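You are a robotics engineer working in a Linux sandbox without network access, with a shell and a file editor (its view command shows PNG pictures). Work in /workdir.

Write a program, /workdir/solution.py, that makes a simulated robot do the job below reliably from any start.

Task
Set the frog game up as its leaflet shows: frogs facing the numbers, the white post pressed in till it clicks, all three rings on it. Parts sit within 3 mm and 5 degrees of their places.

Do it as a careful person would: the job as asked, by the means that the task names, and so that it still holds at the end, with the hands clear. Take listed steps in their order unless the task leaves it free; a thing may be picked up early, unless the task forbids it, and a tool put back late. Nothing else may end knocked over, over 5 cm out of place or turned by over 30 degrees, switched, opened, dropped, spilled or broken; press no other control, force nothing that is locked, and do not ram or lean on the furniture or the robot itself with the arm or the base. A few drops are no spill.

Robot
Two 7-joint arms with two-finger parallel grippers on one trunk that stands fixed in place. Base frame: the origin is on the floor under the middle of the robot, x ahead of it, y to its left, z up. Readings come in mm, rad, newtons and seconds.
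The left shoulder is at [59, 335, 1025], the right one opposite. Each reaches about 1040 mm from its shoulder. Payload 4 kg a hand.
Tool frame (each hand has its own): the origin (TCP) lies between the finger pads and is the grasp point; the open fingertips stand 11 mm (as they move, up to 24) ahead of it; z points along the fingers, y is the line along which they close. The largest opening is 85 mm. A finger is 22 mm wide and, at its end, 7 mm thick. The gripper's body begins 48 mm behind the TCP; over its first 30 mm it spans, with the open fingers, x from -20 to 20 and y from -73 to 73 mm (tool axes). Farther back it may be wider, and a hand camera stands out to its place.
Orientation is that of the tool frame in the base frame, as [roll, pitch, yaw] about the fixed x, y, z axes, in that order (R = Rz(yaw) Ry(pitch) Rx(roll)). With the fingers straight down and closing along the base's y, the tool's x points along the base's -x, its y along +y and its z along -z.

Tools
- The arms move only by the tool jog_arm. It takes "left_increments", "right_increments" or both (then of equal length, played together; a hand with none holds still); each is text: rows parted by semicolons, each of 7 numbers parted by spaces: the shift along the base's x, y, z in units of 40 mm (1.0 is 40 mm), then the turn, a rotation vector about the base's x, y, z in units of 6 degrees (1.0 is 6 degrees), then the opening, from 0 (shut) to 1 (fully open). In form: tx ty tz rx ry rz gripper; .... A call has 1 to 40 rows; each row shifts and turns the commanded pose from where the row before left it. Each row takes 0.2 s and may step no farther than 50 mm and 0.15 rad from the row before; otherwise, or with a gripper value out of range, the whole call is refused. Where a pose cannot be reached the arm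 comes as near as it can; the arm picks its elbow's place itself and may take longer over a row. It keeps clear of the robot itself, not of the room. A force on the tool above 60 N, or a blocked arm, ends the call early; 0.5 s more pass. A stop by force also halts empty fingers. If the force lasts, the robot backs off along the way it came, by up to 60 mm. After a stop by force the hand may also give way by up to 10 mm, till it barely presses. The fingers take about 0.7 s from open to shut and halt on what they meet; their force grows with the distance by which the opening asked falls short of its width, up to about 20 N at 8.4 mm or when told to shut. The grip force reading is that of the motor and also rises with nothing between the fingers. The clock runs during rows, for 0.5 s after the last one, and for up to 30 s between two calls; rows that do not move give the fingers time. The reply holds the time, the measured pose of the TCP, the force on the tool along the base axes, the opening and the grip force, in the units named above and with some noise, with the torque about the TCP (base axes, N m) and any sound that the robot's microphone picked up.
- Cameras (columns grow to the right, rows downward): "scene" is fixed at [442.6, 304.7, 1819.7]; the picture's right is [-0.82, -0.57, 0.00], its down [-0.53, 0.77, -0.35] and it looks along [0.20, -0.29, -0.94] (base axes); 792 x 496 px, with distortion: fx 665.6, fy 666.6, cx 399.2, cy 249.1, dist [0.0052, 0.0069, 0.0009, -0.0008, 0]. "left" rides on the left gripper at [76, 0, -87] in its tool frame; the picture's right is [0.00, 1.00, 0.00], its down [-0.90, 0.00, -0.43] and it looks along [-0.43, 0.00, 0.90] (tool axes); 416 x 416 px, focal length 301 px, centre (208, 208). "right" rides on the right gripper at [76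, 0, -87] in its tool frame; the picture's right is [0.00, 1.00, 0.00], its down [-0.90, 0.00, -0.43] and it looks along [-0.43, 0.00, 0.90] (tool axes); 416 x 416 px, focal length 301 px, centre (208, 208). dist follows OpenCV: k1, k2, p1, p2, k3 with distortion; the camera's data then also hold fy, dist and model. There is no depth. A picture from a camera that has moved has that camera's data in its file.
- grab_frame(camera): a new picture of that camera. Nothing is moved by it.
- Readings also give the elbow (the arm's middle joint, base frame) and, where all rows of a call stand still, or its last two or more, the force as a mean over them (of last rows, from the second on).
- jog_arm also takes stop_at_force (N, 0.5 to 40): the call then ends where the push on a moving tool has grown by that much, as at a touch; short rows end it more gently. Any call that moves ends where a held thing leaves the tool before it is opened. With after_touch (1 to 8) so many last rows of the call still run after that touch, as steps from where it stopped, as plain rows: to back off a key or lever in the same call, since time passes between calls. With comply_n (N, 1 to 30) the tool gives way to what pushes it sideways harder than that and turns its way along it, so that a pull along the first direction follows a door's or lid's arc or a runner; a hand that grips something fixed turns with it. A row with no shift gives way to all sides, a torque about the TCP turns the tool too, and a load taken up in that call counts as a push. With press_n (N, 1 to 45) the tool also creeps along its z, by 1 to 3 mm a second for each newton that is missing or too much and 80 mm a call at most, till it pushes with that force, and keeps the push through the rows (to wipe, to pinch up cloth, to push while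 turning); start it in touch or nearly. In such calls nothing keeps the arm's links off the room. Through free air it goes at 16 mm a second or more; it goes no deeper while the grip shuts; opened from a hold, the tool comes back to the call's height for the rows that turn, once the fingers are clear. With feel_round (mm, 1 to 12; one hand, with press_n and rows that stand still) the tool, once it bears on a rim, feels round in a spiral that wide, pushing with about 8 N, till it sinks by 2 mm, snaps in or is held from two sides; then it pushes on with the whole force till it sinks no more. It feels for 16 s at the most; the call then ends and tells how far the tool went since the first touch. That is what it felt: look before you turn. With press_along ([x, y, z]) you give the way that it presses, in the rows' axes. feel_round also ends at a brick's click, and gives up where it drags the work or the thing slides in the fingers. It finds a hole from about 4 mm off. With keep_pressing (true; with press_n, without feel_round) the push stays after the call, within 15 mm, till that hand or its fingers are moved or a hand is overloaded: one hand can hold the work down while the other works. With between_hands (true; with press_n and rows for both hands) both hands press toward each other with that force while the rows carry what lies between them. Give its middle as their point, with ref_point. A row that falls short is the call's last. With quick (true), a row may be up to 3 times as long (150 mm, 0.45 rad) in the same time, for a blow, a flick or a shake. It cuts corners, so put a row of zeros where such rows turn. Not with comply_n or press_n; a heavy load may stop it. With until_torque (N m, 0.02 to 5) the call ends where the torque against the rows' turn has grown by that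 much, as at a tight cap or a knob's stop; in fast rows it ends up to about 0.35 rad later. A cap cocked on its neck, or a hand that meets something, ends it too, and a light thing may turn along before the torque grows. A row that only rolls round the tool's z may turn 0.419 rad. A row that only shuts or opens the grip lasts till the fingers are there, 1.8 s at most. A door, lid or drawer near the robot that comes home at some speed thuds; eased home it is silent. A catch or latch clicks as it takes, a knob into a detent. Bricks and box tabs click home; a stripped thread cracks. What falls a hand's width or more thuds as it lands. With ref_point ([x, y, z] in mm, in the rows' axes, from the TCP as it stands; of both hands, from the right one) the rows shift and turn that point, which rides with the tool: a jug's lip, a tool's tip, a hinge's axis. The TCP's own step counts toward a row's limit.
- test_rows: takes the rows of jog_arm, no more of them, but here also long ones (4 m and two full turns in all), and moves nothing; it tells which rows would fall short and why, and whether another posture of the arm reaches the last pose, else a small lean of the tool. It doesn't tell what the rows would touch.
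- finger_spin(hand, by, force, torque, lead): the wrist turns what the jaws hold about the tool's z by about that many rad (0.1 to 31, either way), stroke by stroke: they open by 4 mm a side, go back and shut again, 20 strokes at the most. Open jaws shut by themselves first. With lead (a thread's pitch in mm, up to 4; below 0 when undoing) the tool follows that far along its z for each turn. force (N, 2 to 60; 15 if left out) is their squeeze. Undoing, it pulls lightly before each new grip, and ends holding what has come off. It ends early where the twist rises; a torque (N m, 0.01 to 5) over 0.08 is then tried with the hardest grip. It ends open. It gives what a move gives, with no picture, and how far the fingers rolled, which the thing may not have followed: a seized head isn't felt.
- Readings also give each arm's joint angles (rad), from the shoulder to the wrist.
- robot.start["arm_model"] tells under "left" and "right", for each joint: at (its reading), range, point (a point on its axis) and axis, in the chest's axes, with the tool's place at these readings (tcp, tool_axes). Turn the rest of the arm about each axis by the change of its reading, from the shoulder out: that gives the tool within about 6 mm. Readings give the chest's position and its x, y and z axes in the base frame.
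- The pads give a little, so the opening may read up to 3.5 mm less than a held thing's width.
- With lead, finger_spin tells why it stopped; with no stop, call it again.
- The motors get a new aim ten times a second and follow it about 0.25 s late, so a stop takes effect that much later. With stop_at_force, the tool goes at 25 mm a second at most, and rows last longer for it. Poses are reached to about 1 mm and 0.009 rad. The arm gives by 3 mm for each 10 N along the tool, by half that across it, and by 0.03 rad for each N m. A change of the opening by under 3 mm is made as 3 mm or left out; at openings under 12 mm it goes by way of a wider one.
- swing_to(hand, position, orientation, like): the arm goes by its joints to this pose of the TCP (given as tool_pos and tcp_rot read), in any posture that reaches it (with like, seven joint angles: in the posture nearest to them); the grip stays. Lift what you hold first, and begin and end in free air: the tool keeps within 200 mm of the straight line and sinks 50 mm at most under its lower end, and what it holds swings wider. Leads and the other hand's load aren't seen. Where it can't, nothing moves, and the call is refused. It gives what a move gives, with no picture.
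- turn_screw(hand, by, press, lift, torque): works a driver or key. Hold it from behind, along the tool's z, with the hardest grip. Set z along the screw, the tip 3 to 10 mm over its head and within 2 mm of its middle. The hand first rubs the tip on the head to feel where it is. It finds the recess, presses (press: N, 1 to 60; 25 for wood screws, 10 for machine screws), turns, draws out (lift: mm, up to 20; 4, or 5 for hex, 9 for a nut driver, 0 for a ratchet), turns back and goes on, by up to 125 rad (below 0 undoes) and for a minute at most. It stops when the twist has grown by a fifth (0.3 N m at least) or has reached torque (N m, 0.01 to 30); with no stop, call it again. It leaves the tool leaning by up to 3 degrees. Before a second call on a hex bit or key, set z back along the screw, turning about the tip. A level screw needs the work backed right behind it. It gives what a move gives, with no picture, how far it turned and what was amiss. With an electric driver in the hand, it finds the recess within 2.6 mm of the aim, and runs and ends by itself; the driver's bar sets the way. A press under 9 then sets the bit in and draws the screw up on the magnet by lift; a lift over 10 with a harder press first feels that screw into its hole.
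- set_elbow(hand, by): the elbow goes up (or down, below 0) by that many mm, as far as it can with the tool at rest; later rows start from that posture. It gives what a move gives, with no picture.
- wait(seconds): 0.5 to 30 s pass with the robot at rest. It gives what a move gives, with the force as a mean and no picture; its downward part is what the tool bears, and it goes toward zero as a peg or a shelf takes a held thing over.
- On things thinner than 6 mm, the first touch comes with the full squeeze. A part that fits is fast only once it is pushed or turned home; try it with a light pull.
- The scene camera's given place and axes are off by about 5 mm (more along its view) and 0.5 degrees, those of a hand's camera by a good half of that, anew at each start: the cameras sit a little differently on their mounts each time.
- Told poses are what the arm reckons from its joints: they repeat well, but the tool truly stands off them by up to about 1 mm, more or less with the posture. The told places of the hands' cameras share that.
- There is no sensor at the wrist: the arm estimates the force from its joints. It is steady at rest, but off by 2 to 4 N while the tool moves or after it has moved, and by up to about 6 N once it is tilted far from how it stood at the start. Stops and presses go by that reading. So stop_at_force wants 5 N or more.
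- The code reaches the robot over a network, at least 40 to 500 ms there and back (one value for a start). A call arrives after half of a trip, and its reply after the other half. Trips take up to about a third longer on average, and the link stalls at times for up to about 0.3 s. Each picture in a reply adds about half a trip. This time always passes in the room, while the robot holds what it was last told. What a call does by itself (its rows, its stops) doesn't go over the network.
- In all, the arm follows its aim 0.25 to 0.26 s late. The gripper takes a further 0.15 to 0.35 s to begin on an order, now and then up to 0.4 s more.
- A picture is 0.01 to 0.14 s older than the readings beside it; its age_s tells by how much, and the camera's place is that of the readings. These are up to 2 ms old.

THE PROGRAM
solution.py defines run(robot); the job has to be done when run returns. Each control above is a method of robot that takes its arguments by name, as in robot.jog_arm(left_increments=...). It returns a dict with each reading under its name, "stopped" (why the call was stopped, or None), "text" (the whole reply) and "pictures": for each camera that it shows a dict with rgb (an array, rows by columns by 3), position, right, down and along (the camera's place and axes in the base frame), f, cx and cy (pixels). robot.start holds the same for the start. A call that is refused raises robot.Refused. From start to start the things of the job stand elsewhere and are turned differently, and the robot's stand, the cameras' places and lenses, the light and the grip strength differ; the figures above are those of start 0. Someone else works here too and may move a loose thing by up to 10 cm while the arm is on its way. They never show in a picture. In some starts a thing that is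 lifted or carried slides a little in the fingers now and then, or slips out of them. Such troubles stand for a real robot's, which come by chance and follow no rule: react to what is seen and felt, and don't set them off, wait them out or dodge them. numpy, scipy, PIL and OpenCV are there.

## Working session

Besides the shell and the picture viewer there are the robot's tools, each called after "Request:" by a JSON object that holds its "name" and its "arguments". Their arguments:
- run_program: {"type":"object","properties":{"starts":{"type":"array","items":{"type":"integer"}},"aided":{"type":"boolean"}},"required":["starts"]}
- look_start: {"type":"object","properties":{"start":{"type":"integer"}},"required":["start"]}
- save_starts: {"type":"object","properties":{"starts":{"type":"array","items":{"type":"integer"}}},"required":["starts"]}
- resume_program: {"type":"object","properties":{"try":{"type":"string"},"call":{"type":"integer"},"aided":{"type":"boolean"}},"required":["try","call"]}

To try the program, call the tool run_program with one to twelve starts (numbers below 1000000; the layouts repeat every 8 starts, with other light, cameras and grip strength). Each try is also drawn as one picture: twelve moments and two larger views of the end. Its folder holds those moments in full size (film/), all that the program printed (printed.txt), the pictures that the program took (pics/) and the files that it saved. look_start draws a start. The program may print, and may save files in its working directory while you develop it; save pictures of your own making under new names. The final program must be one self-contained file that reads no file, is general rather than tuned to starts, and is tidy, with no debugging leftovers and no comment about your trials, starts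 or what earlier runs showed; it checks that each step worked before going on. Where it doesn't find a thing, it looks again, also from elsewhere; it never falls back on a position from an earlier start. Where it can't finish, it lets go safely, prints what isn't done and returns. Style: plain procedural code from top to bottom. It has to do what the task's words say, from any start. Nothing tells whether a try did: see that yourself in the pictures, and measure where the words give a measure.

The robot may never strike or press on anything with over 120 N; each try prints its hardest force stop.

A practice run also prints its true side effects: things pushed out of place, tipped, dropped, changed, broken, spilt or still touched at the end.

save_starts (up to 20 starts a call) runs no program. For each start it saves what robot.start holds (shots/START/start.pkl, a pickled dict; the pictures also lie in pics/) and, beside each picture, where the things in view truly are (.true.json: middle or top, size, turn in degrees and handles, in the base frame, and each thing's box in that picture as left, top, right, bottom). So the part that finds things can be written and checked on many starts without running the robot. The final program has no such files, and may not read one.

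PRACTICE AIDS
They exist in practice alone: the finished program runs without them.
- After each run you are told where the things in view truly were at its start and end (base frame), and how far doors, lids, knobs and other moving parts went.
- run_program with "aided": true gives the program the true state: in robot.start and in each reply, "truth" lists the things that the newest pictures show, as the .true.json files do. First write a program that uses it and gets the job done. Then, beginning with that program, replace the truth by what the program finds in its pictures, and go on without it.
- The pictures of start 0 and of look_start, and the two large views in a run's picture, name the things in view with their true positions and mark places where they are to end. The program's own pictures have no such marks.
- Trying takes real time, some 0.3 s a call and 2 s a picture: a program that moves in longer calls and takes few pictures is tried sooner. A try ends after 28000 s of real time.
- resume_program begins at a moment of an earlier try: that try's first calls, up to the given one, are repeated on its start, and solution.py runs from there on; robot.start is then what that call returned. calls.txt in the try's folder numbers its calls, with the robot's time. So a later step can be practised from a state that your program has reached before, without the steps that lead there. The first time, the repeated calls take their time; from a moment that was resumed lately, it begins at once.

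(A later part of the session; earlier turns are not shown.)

```bash
cd /workdir && cat src/70* src/80*
```

```text
# ---------------------------------------------------------------- handling parts

BOX_LEEWAY = (1.5, 1.5, 1, 0.15, 0.15, 0.5)
DOWNWARD = [0, 0, -1]


def confirm(job, hand, name):
    """Measures a standing thing anew from where the hand is."""
    if not still_there(job, [take_view(job, hand)], name):
        forget(job, name)
        raise RuntimeError(f"the {name} is not where it was")


def lift(job, hand, height):
    slide(job, hand, raised(tool_pose(job, hand), height), 5)


def take(job, way):
    name, hand = way["name"], way["hand"]
    pick = job["poses"][name] @ way["grip"]
    top = max(corners[:, 2].max() for corners, _ in solids_of(job, [name]))
    job["opening"][hand] = way["to_take"]
    travel(job, hand, raised(pick, max(top + 35 - pick[2, 3], 55)))
    confirm(job, hand, name)
    pick = job["poses"][name] @ way["grip"]
    slide(job, hand, raised(pick, tool_pose(job, hand)[2, 3] - pick[2, 3]), 5)
    if slide(job, hand, raised(pick, 4), 5, stop_at_force=12) or slide(job, hand, pick, 2):
        raise RuntimeError(f"the fingers met something on their way to the {name}")
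    if abs(set_opening(job, hand, 0) - way["width"] + 0.5) > 3:
        raise RuntimeError(f"the fingers missed the {name}")
    off = difference(pick, tool_pose(job, hand)) * (1, 0, 1, 0, 1, 0)
    job["held"][hand] = (name, inv(nudged(way["grip"], off)))
    job["way"] = dict(way, end=inv(job["poses"]["box"]) @ way["end"])
    lift(job, hand, 22)


def over_seat(job, hand, seat, height):
    """The tool pose that holds its part at a height over a seat."""
    return raised(job["poses"]["box"] @ seat, height) @ inv(job["held"][hand][1])


def side_viewpoint(job, hand, seat):
    """Where the free hand's camera sees the held part over its seat, past the fingers' side."""
    name, watcher = job["held"][hand][0], OTHER[hand]
    points = part_skin(kind_of(name))
    points = apply(raised(job["poses"]["box"] @ seat, 15), points[::len(points) // 40 + 1])
    across = tool_pose(job, hand)[:3, 1]
    across = across * np.sign(across @ (job["shoulder"][watcher] - points[0]))
    return viewpoint(job, watcher, points, across + 0.8 * UP, 270, [name])


def watch(job, hand, seat):
    """Brings the free hand to look on, if there is room. Returns the hands that see the part."""
    watcher = OTHER[hand]
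    job["opening"][watcher] = WIDE_OPEN
    try:
        travel(job, watcher, side_viewpoint(job, hand, seat))
    except RuntimeError:
        if hand not in job["held"]:
            raise
        withdraw(job, watcher)
        return [hand]
    return [hand, watcher]


def measure_held(job, hand, cameras):
    """Finds where the box stands, and how the part lies in the fingers, where it may have slid."""
    name, tool = job["held"][hand][0], tool_pose(job, hand)
    views = [take_view(job, camera) for camera in cameras]
    seen = showing(job, views, "box", job["poses"]["box"])
    if seen and not still_there(job, seen, "box"):
        raise RuntimeError("the box is not where it was")
    expected, pivot = job["poses"][name], facts(name)["pivot"]
    leeway, turns = (2.5, 0.3, 2.5, 0.4, pivot, 0.4), np.unique(np.round(pivot * np.arange(-6, 7)))
    _, slid = scan(job, views, name, expected, 18, 1.5, turns, tool @ frame(roll=90))
    value, pose = refined(job, views, name, expected, leeway)
    value, pose = best_of([(value + 0.04, pose), refined(job, views, name, slid, leeway)])
    if value < 0.85 * facts(name)["match"]:
        raise RuntimeError(f"the {name} does not lie in the fingers as it should")
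    put_at(job, name, pose)
    fit(job, views, {name: leeway, "box": BOX_LEEWAY}, (3, 2, 2))
    job["held"][hand] = (name, inv(tool) @ job["poses"][name])


def press_home(job, hand, seat):
    """Lowers the held part into its seat, feeling for the opening if it meets a rim."""
    name = job["held"][hand][0]
    slide(job, hand, over_seat(job, hand, seat, 4), 1.5, stop_at_force=9)
    for push in (dict(press_n=7), dict(press_n=12, feel_round=4)):
        if (job["poses"][name] - job["poses"]["box"] @ seat)[2, 3] > 6:
            stay(job, hand, 3, press_along=DOWNWARD, **push)
    stay(job, hand, 5, press_n=12, press_along=DOWNWARD)


def release(job, hand):
    del job["held"][hand]
    set_opening(job, hand, job["way"]["to_leave"])
    lift(job, hand, 30)


def bring_over(job, hand, seat, height):
    """Brings the held part to just over a height above its seat. Returns the hands that see it."""
    put_at(job, "box", upright(job, "box", job["poses"]["box"]))
    travel(job, hand, over_seat(job, hand, seat, height + 25))
    cameras = watch(job, hand, seat)
    for gaps in ((14, 6), (3.5, 1.5)):
        measure_held(job, hand, cameras)
        for gap in gaps:
            goal = over_seat(job, hand, seat, height + gap)
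            if slide(job, hand, goal, 2) or not close(goal, tool_pose(job, hand), 3, 3):
                raise RuntimeError(f"the {hand} hand did not come over the place")
    return cameras


def seat_part(job, hand, seat):
    name = job["held"][hand][0]
    cameras = bring_over(job, hand, seat, facts(name)["entry"])
    press_home(job, hand, seat)
    if facts(name)["twins"] != ALL_ROUND:  # the fingers hide most of a ring or the post by now
        measure_held(job, hand, cameras)
    if not close(job["poses"]["box"] @ seat, job["poses"][name], 3.8, 360):
        raise RuntimeError(f"the {name} did not go into its seat")
    release(job, hand)
    job["seated"][name] = seat
    put_at(job, name, job["poses"]["box"] @ seat)
    if not sits(job, [take_view(job, camera) for camera in cameras], name, 0.8 * facts(name)["match"]):
        forget(job, name)
        raise RuntimeError(f"the {name} has left its seat")


def set_down(job, hand, place):
    name = job["held"][hand][0]
    bring_over(job, hand, place, 0)
    stay(job, hand, 5, press_n=7, press_along=DOWNWARD)
    release(job, hand)
    if stands(job["poses"][name]):
        put_at(job, name, upright(job, name, job["poses"][name]))
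    else:
        forget(job, name)
        examine(job, name, job["last seen"][name])


def deliver(job):
    """Brings the held part to its seat, or to its place on the table, and lets go of it there."""
    hand, = job["held"]
    if job["way"]["seats"]:
        seat_part(job, hand, job["way"]["end"])
    else:
        set_down(job, hand, job["way"]["end"])
    withdraw(job, OTHER[hand])


def click_post(job):
    """Presses on the seated post's top with shut fingers, harder each time, till it clicks."""
    top = job["poses"]["post"] @ frame((0, 0, POST_PROFILE[-1][1]))
    tips = [frame(top[:3, 3], yaw, lean) @ FINGERS_DOWN @ frame((0, 0, -finger_reach(0)))
            for yaw, lean in product(range(0, 360, 15), (0, 8))]
    heights = widened(relief(job, solids_of(job, set(job["poses"]) - {"post"})), 5)
    hand, tip = min(product(SIDE, tips), key=lambda option: strain(job, *option) + np.radians(
        angle_between(option[1][:3, 2], -UP)) + 100 * (not clear(job, heights, option[1], hand_skin(0), 6)))
    job["opening"][hand] = 0
    travel(job, hand, raised(tip, 30))
    for force in (22, 33, 42):
        slide(job, hand, raised(tip, 5), 5)
        slide(job, hand, raised(tip, -3), 1.5, stop_at_force=8)
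        stay(job, hand, 4, press_n=force, press_along=DOWNWARD)
        if job["clicked"]:
            break
    lift(job, hand, 30)


def drag_box(job, place):
    """Slides the box, with a finger in each of its outer front holes."""
    box = job["poses"]["box"]
    grip = frame((-68, 0, -9), 180, 10) @ FINGERS_DOWN @ frame((0, 0, -finger_reach(65)))
    hand = min(SIDE, key=lambda hand: strain(job, hand, np.array([box, place]) @ grip).sum())
    job["opening"][hand] = WIDE_OPEN
    travel(job, hand, raised(box @ grip, 70))
    confirm(job, hand, "box")
    box = job["poses"]["box"]
    slide(job, hand, raised(box @ grip, 20), 10)
    if slide(job, hand, box @ grip, 4, stop_at_force=12) or abs(set_opening(job, hand, 0) - 67) > 9:
        raise RuntimeError("the fingers missed the holes of the box")
    job["box dragged"] = True
    for _ in range(3):
        grip = inv(box) @ tool_pose(job, hand)
        follow(job, hand, [pose @ grip for pose in line(box, place, 3) + [place]])
        put_at(job, "box", upright(job, "box", tool_pose(job, hand) @ inv(grip)))
        views = [take_view(job, hand)]
        put_at(job, "box", scan(job, views, "box", job["poses"]["box"], 12, 2, range(-9, 10))[1])
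        fit(job, views, {"box": ON_TABLE})
        box = job["poses"]["box"]
        if close(box, place, 3, 1.5):
            break
    set_opening(job, hand, 80)
    lift(job, hand, 70)
    confirm(job, hand, "box")


# ---------------------------------------------------------------- the job

ATTEMPTS = 8


def begin(robot):
    chest, axes = np.array(robot.start["chest position"]), np.array(robot.start["chest axes"])
    return {"robot": robot, "now": robot.start, "table": chest[2] - 285,
            "shoulder": {hand: chest + (59, 335 * SIDE[hand], 0) @ axes for hand in SIDE},
            "opening": dict.fromkeys(SIDE, WIDE_OPEN), "lenses": dict.fromkeys(SIDE, np.eye(4)),
            "gains": {}, "poses": {}, "seated": {}, "held": {}, "last seen": {},
            "calibrated": False, "clicked": False, "box dragged": False}


def assemble(job):
    """Does the leaflet's open steps in their order."""
    if not job["seated"] and not job["held"] and not job["box dragged"]:
        place = best_box_place(job)
        if not close(place, job["poses"]["box"], 2, 1):
            drag_box(job, place)
    for _ in range(3 * len(STEPS)):
        if not open_steps(job):
            return
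        if not job["held"]:
            if open_steps(job)[0][0] == "ring" and not job["clicked"]:
                click_post(job)
            take(job, next_way(job, *open_steps(job)[0]))
        deliver(job)


def inspect(job):
    """Looks the finished game over from the front, with either hand."""
    middle = [apply(job["poses"]["box"], (0, 0, 25))]
    front = heading(job["poses"]["box"]) + 180
    review(job, [look(job, hand, middle, bearing(front - 25 * SIDE[hand], 35), 290) for hand in SIDE])
    if open_steps(job) or missing(job, "box"):
        raise RuntimeError("a part has left its seat")


def back_off(job):
    """Frees the fingers of what they don't hold, and raises the hands that are low."""
    for hand in SIDE:
        if hand not in job["held"]:
            set_opening(job, hand, job["now"][f"{hand}_gripper_width"] + 7)
        if tool_pose(job, hand)[2, 3] < job["table"] + 190:
            lift(job, hand, 50)


def put_aside(job):
    """Sets a part that is still held on a free place of the table, upright if that can be."""
    for hand, (name, in_hand) in list(job["held"].items()):
        places = np.array([place @ frame(yaw=twin) for twin in facts(name)["twins"]
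                           for place in free_places(job, name, np.eye(4))]
                          + free_places(job, name, job["poses"][name]))
        tools = places @ inv(in_hand)
        costs = strain(job, hand, raised(tools, 20)) + angle_between(places[:, :3, 2], UP)
        heights = widened(relief(job, solids_of(job, standing(job))), 10)
        points = hand_skin(job["way"]["to_leave"])
        tool = next((tools[i] for i in np.argsort(costs) if clear(job, heights, tools[i], points, -3)),
                    tools[costs.argmin()])
        travel(job, hand, raised(tool, 25))
        slide(job, hand, raised(tool, -15), 2, stop_at_force=8)
        stay(job, hand, 3, press_n=7, press_along=DOWNWARD)
        release(job, hand)
        forget(job, name)


def clear_hands(job):
    for hand in SIDE:
        withdraw(job, hand)


def attempt(job, *actions):
    """Does the actions in turn. Tells whether all of them worked."""
    try:
        for action in actions:
            action(job)
    except (RuntimeError, job["robot"].Refused) as trouble:
        print(f"Trouble: {trouble}.")
        return False
    return True


def run(robot):
    job = begin(robot)
    for count in range(ATTEMPTS):
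        if attempt(job, survey, assemble, inspect):
            break
        attempt(job, back_off)
        if count % 2:
            attempt(job, put_aside)
    attempt(job, put_aside)
    attempt(job, clear_hands)
    undone = [kind for kind, _ in open_steps(job)] + ["the post's click"] * (not job["clicked"])
    print("Not set up: " + ", ".join(undone) if undone else "The frog game is set up.")
```

```bash
cd /workdir && cat dev/dbg.py dev/mess.py dev/mk.py dev/ed.py dev/lib.py dev/p4.py dev/s1.py dev/s3.py; ls runs | tail -30
```

```text
import pickle,time
TR={'frog game box':'box','red back board':'red board','blue side board':'blue board','brass bridge':'bridge','big brass frog':'big frog','small brass frog':'small frog','paddle spinner':'spinner','throwing ring':'ring','white ring post':'post'}
def truth_poses(things):
    P={};n={}
    for t in things:
        k=TR.get(t['name'])
        if not k: continue
        n[k]=n.get(k,0)+1; name=names_of(k)[n[k]-1]
        z={'box':t['foot_top_z'][0]+64,'spinner':t['centre'][2]}.get(k,t['foot_top_z'][0])
        T=frame((*t['centre'][:2],z),t['yaw']+90)
        if 'frog' in k: T=T@frame((2.0 if 'big' in k else 1.3,0,0))
        if k=='box': T=T@frame((1,0,0))
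        P[name]=T
    if 'red board' in P: P['holder']=P['red board']@frame((-52,0,-5))
    return P
def show(T): return '(%.1f %.1f %.1f | %.1f %.1f %.1f)'%(*T[:3,3],*Rotation.from_matrix(T[:3,:3]).as_euler('ZYX',degrees=True))
def f6(v): return '['+' '.join('%.2f'%x for x in v)+']'
DBG={}
say=print
def print(*a):
    say(*a,file=open('log.txt','a'))
    if str(a[0]).startswith(('Trouble','Not set','The frog')): say(*a,'#%d'%DBG['job']['robot'].n)
def slim(job): return pickle.loads(pickle.dumps({k:({a:b for a,b in v.items() if a not in('pictures','truth','text')} if k=='now' else v) for k,v in job.items() if k!='robot'}))
class Spy:
    def __init__(s,robot): s.r=robot; s.n=0; s.truth={}; s.k=0; s.tag=''
    def __getattr__(s,n):
        f=getattr(s.r,n)
        if not callable(f) or n=='Refused': return f
        def g(**kw):
            s.n+=1; r=f(**kw); job=DBG.get('job')
            if n=='grab_frame':
                for t in r.get('truth') or []: s.truth[(t['name'],*t['centre'])]=t
                pickle.dump((kw['camera'],r['pictures'][kw['camera']],slim(job),r.get('truth')),open('v%03d.pkl'%s.n,'wb'))
            elif n!='jog_arm' or 'press_n' in kw or r['stopped'] or 'sound' in r['text'] or 'heard' in r['text']:
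                h=kw.get('hand') or ('left' if 'left_increments' in kw else 'right')
                extra=[l for l in r['text'].split('\n') if not l.startswith(('left','right','chest','t:'))]
                print('    #%d'%s.n,n[:5],[(k[:5],v) for k,v in kw.items() if k in('press_n','feel_round','stop_at_force','comply_n','hand')],r.get(h+'_ft_force'),r.get(h+'_gripper_width'),' | '.join(extra).replace('; the commanded pose is now the measured one','').replace('tool went since the first touch','went')[:170])
            return r
        return g
def wrap(name,after):
    f=globals()[name]
    def g(*a,**k):
        before=slim(a[0]) if isinstance(a[0],dict) else None
        r=f(*a,**k); after(before,r,*a,**k); return r
    globals()[name]=g
def _fit(b,r,job,views,leeway,*a):
    if DBG.get('q'): return
    out=[]
    for n in leeway:
        if n in SIDE: out.append(n+f6(difference(np.eye(4),job['lenses'][n])))
        else:
            P=pivot_of(job,n); out.append('%s %.2f %s'%(n,score(job,views,n),f6(difference(b['poses'][n],job['poses'][n]))))
    print('  #%d fit'%job['robot'].n,'; '.join(out))
def _follow(b,r,job,hand,poses,**k):
    if hand in job['held'] and 'way' in job:
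        n=job['held'][hand][0]; d=difference(job['poses']['box']@job['way']['end'],job['poses'][n])
        if k and 'press_n' not in k or 'press_n' in k: print('    #%d off seat'%job['robot'].n,f6(d),job['now'][hand+'_ft_force'])
def _travel(b,r,job,hand,goal):
    q=np.degrees(job['now'][hand+'_joint angles']); p=posture(job,hand,goal); e=norm(p[3]-job['now'][hand+'_elbow'])
    if e>200 or abs(q[4]+q[6]-p[2])>40: print('  #%d odd posture'%job['robot'].n,hand,q.round(),np.round(p[:3]),round(e))
def _way(b,r,job,*a): print('==',r['name'],r['hand'],'cost %.1f w%d lean %.0f>%.0f'%(r['cost'],r['width'],180-tilt_of(job['poses'][r['name']]@r['grip']),180-tilt_of(r['end']@r['grip'])),'' if r['seats'] else 'STOPOVER '+show(r['end']),'t',job['now']['t'],'call',job['robot'].n)
def _watch(b,r,job,hand,seat):
    if len(r)<2: print('  NO WATCHER')
def _survey(b,r,job): print('survey #%d'%job['robot'].n,'; '.join('%s %.0f %.0f %.0f %.0f'%(n,*P[:3,3],heading(P)) for n,P in job['poses'].items() if n not in job['seated']),'MISSING',[m for k in KINDS if k!='holder' for m in missing(job,k)])
def _sits(b,r,job,views,name,least):
    if not r: print('  NOT SITTING',name,'%.2f'%score(job,views,name),'#%d'%job['robot'].n)
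def _ident(b,r,job,views,name,spot): print('  #%d identify'%job['robot'].n,name,spot.round(),'->',*((show(job['poses'][name]),'tilt %.0f score %.2f'%(tilt_of(job['poses'][name]),score(job,views,name)),'SEATED'*(name in job['seated'])) if name in job['poses'] else ('no %.2f'%DBG.get('best',0),))); DBG['best']=0
def _forget(b,r,job,name): print('  #%d forget'%job['robot'].n,name,show(job['last seen'][name]))
def _ref(b,r,job,views,name,pose,leeway):
    DBG['best']=max(DBG.get('best',0),r[0]) if leeway in (FALLEN,ON_TABLE) else 0
    if name in held_names(job): print('  #%d held'%job['robot'].n,name,'%.2f'%r[0],f6(difference(job['poses'][name],r[1])))
def quiet(name):
    f=globals()[name]
    def g(*a,**k):
        DBG['q']=DBG.get('q',0)+1
        try: return f(*a,**k)
        finally: DBG['q']-=1
    globals()[name]=g
wrap('fit',_fit); wrap('follow',_follow); wrap('travel',_travel); wrap('next_way',_way); wrap('watch',_watch); wrap('survey',_survey); quiet('find_standing'); quiet('seek'); quiet('review'); quiet('refined'); wrap('identify',_ident); wrap('forget',_forget); wrap('sits',_sits); wrap('refined',_ref)
def begin(robot,f=begin):
    if 'STATE' in globals():
        import base64,zlib
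        job=f(robot); job.update(pickle.loads(zlib.decompress(base64.b64decode(STATE)))); job['now']=robot.start; job['robot']=Spy(robot); job['robot'].n=STATE_N
    else: job=f(robot); job['robot']=Spy(robot)
    DBG['job']=job
    return job
def mess(job,name,turn,height=12,lean=None):
    """dev only: tips a part over by `turn` (rotation vector in the part's frame) and lets it fall"""
    P=job['poses'][name]; G=laid(job,name,nudged(P,np.r_[0,0,0,turn])); best=None
    for at in [P[:3,3]]+[p[:3,3] for p in free_places(job,name,np.eye(4))[::17]]:
      for yaw in range(0,360,45):
        g=laid(job,name,frame(at,yaw)@shifted(G,-apply(G,size_of(name)[0]))); g=raised(g,height)
        if not vacant(job,name,g) or ground(job,name,g[:3,3]): continue
        c=least_cost(job,name,P,g)+norm(at-P[:3,3])/60+RNG.random()*3
        best=(best or [])+[(c,g)]
    w=cheapest(choose_grip(job,name,P,g) for c,g in sorted(best,key=lambda b:b[0])[:3])
    print('MESS',name,turn,w['cost'],show(w['end']) if 'end' in w else '')
    if 'end' not in w: return
    take(job,dict(w,seats=False)); h=w['hand']; travel(job,h,w['end']@inv(job['held'][h][1])); del job['held'][h]; set_opening(job,h,w['width']+16); lift(job,h,60)
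    job['poses'][name]=laid(job,name,job['poses'][name]); DBG['mess']=DBG.get('mess',[])+[name]
RNG=np.random.default_rng(1)
def run(robot,f=run,begin0=begin):
    job=begin0(robot); survey(job)
    key=int(abs(robot.start['left_tool_pos'][0])*10)%3
    plans=[[('small frog 1',(0,-100,0)),('small frog 2',(80,0,0)),('big frog',(0,90,0)),('bridge 1',(0,80,0)),('post',(0,70,0))],
           [('small frog 1',(0,90,0)),('big frog',(-80,0,0)),('bridge 2',(110,0,0)),('spinner',(45,0,0)),('ring 1',(0,90,0))],
           [('big frog',(0,-110,0)),('small frog 2',(0,125,0)),('bridge 1',(0,-70,0)),('bridge 2',(85,0,0)),('post',(0,-70,0))]]
    for n,t in plans[PLAN(job)]: attempt(job,lambda job:mess(job,n,t))
    globals()['begin']=lambda robot:job
    for n in DBG['mess']:
        if n in job['poses']: forget(job,n)
    f(robot)
PLAN=lambda job:{739:0,719:1,768:2}[min((739,719,768),key=lambda x:abs(x-job['poses']['box'][0,3]))]
"""mk.py MAIN [RUN N]: builds the dev solution"""
import sys,glob,pickle,base64,zlib
s=''.join(open(f).read() for f in sorted(glob.glob('/workdir/src/*.py')))+open('/workdir/dev/dbg.py').read()
if len(sys.argv)>2:
    n=int(sys.argv[3]); j=pickle.load(open(glob.glob(f'/workdir/runs/{sys.argv[2]}*/v{n:03d}.pkl')[0],'rb'))[2]
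    s+=f'STATE={base64.b64encode(zlib.compress(pickle.dumps(j)))!r}\nSTATE_N={n}\n'
if sys.argv[1]!='-': s+=open(f'/workdir/dev/{sys.argv[1]}.py').read()
open('/workdir/solution.py','w').write(s); compile(s,'s','exec')
def sub(p,a,b):
    p='/workdir/src/'+[f for f in __import__('os').listdir('/workdir/src') if f.startswith(str(p))][0]
    s=open(p).read(); assert s.count(a)==1,(p,a,s.count(a)); open(p,'w').write(s.replace(a,b))
def redef(p,name,new):
    """replaces the def `name` by the text"""
    import re
    p='/workdir/src/'+[f for f in __import__('os').listdir('/workdir/src') if f.startswith(str(p))][0]
    s=open(p).read(); i=s.index('def %s('%name); m=re.compile(r'\n\n\n(?=\S)|\n*\Z').search(s,i)
    open(p,'w').write((s[:i]+new.strip('\n')+s[m.start():]) if new else s[:i]+s[m.end():])
import os
os.environ["OMP_NUM_THREADS"]=os.environ["OPENBLAS_NUM_THREADS"]="1"
import glob,json,pickle,time,sys,os
exec(''.join(open(f).read() for f in sorted(glob.glob('/workdir/src/*.py'))))
TR={'frog game box':'box','red back board':'red board','blue side board':'blue board','brass bridge':'bridge','big brass frog':'big frog','small brass frog':'small frog','paddle spinner':'spinner','throwing ring':'ring','white ring post':'post'}
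def truth_poses(things):
    P={};n={}
    for t in things:
        k=TR.get(t['name'])
        if not k: continue
        n[k]=n.get(k,0)+1; name=names_of(k)[n[k]-1]
        z={'box':t['foot_top_z'][0]+64,'spinner':t['centre'][2]}.get(k,t['foot_top_z'][0])
        T=frame((*t['centre'][:2],z),t['yaw']+90)
        if 'frog' in k: T=T@frame((2.0 if 'big' in k else 1.3,0,0))
        if k=='box': T=T@frame((1,0,0))
        P[name]=T
    if 'red board' in P: P['holder']=P['red board']@frame((-52,0,-5))
    return P
def layout(s):
    th={}
    for f in sorted(glob.glob(f'/workdir/shots/{s}/pics/*.true.json')):
        for t in json.load(open(f))['things']: th[(t['name'],*t['centre'])]=t
    return truth_poses(th.values())
def fake(s):
    st=pickle.load(open(f'/workdir/shots/{s}/start.pkl','rb'))
    return dict(now=st,shoulder={h:np.array([59,335*SIDE[h],1025.]) for h in SIDE},table=740,poses=layout(s),seated={},held={},opening={'left':85,'right':85},lenses={h:np.eye(4) for h in SIDE},gains={},calibrated=True,**{'last seen':{}})
def hd(T): return np.degrees(np.arctan2(T[1,0],T[0,0]))
def show(T): return '(%.1f %.1f %.1f | %.1f %.1f %.1f)'%(*T[:3,3],*Rotation.from_matrix(T[:3,:3]).as_euler('ZYX',degrees=True))
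class Stub:
    def __init__(s): s.next=None
    def grab_frame(s,camera): return {'pictures':{camera:s.next}}
def blank():
    return dict(robot=Stub(),shoulder={h:np.array([59,335*SIDE[h],1025.]) for h in SIDE},table=740,poses={},seated={},held={},opening={'left':85,'right':85},lenses={h:np.eye(4) for h in SIDE},gains={},calibrated=True,**{'last seen':{}})
def as_view(job,h,pic,now):
    job['robot'].next=pic; job['now']=now; v=take_view(job,h); v['raw']=pic['rgb']; return v
def load9(s):
    job=blank(); D=pickle.load(open(f'/workdir/runs/009_start{s}/views.pkl','rb'))
    th={}
    for d in D:
        T=d[3]; T=T['things'] if isinstance(T,dict) else T
        for t in T: th[(t['name'],*t['centre'])]=t
    return job,[as_view(job,*d[:3]) for d in D],truth_poses(th.values())
def classes(v):
    out=np.zeros(v['rgb'].shape,np.float32)
    for c,col in dict(green=(0,150,0),red=(255,0,0),blue=(0,80,255),white=(255,255,255),brass=(255,200,0)).items(): out+=colour_map(v,c)[...,None]*col
    return np.clip(out,0,255).astype(np.uint8)
def save(ims,cols,out='/workdir/v/a.png'):
    ims=list(ims)
    while len(ims)%cols: ims.append(ims[0]*0)
    cv2.imwrite(out,np.vstack([np.hstack(ims[i:i+cols]) for i in range(0,len(ims),cols)])[...,::-1])
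def overlay(job,v,names,sc=1):
    im=cv2.resize(v['raw'],None,fx=sc,fy=sc,interpolation=cv2.INTER_CUBIC)
    for n in names:
        pts,px,nr=outline(v,n,job['poses'][n],blockers(job,v,n,job['poses'][n]))
        if len(px)<1: continue
        off,ok=find_edges(v,n,px,nr,2)
        for a,o in zip((px+.5)*sc-.5,ok): im[int(round(a[1])),int(round(a[0]))]=(0,255,255) if o else (255,0,255)
    return im
def old_view(job,f,h=None):
    d=pickle.load(open(f,'rb')); return as_view(job,h or d['hand'],d,d['reading'])
def f6(v): return '['+' '.join('%.2f'%x for x in v)+']'
def ld(run,n,job=None):
    h,pic,j,truth=pickle.load(open(glob.glob(f'/workdir/runs/{run}*/v{n:03d}.pkl')[0],'rb'))
    j['robot']=Stub(); v=as_view(j,h,pic,j['now']); return j,v
def nums(run): return [int(f[-7:-4]) for f in sorted(glob.glob(f'/workdir/runs/{run}*/v[0-9]*.pkl'))]
def label(im,t): return cv2.putText(im.copy(),str(t),(5,18),0,.6,(255,0,255),2)
exec(open('dev/lib.py').read())
job=fake(2); put_at(job,'box',pickle.load(open('v/box2.pkl','rb')))
for kind,rests in [('small frog',[(0,95),(160,0)]),('big frog',[(0,95)])]:
    seat=[s for k,s in STEPS if k==kind][0]
    for p,r in rests:
      for yaw in (0,90,180):
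        j=dict(job,poses=dict(job['poses'])); n=names_of(kind)[0]; at=job['poses'][n][:3,3] if kind!='post' else (560,-280,740)
        for o in names_of(kind)[1:]: del j['poses'][o]
        j['poses'][n]=laid(j,n,frame(at,yaw,p,r)@frame(-size_of(n)[0])); out=[]; t=time.time()
        for step in range(5):
            try: w=next_way(j,kind,seat)
            except RuntimeError as e: out.append(str(e)); break
            out.append('%s w%d c%.1f lean %.0f>%.0f tilt %.0f'%(w['hand'][0],w['width'],w['cost'],180-tilt_of(j['poses'][n]@w['grip']),180-tilt_of(w['end']@w['grip']),tilt_of(w['end'])))
            if w['seats']: break
            j['poses'][n]=w['end']
        print(kind,p,r,yaw,'%.0fs'%(time.time()-t),' | '.join(out)); sys.stdout.flush()
exec(open('dev/lib.py').read())
run=sys.argv[1]; ims=[]; cols=int(sys.argv[2]); sc=float(sys.argv[3])
for n in map(int,sys.argv[4:]):
    j,v=ld(run,n); names=held_names(j)+['box']
    if not j['held']: names=[x for x in j['poses'] if x!='holder']
    ims.append(label(overlay(j,v,[x for x in names if x in j['poses']],sc),n))
    for h,(nm,ih) in j['held'].items(): print(n,nm,'tool',show(tool_pose(j,h)),'grip',show(inv(ih)@FINGERS_DOWN),np.degrees(j['now'][h+'_joint angles']).round())
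save(ims,cols)
exec(open('dev/lib.py').read())
# s3.py run cols x y z half n...: crops about a point
run=sys.argv[1]; cols=int(sys.argv[2]); P=np.array([*map(float,sys.argv[3:6])]); half=float(sys.argv[6]); ims=[]
for n in map(int,sys.argv[7:]):
    j,v=ld(run,n); c=project(v,P); r=half*v['focus']/norm(P-v['camera'][:3,3]); s=150/r
    ims.append(label(cv2.warpAffine(v['raw'],np.array([[s,0,150-s*c[0]],[0,s,150-s*c[1]]]),(300,300),flags=cv2.INTER_CUBIC),n))
save(ims,cols)
010_start3
010_start4
010_start5
010_start6
010_start7
011_start0
012_start0
013_start0
014_start0
015_start0
016_start0
017_start1
018_start2
018_start6
018_start7
019_start16
019_start17
019_start18
019_start19
019_start20
019_start21
019_start22
019_start23
019_start24
019_start25
019_start26
019_start27
020_start19
020_start23
020_start25
```

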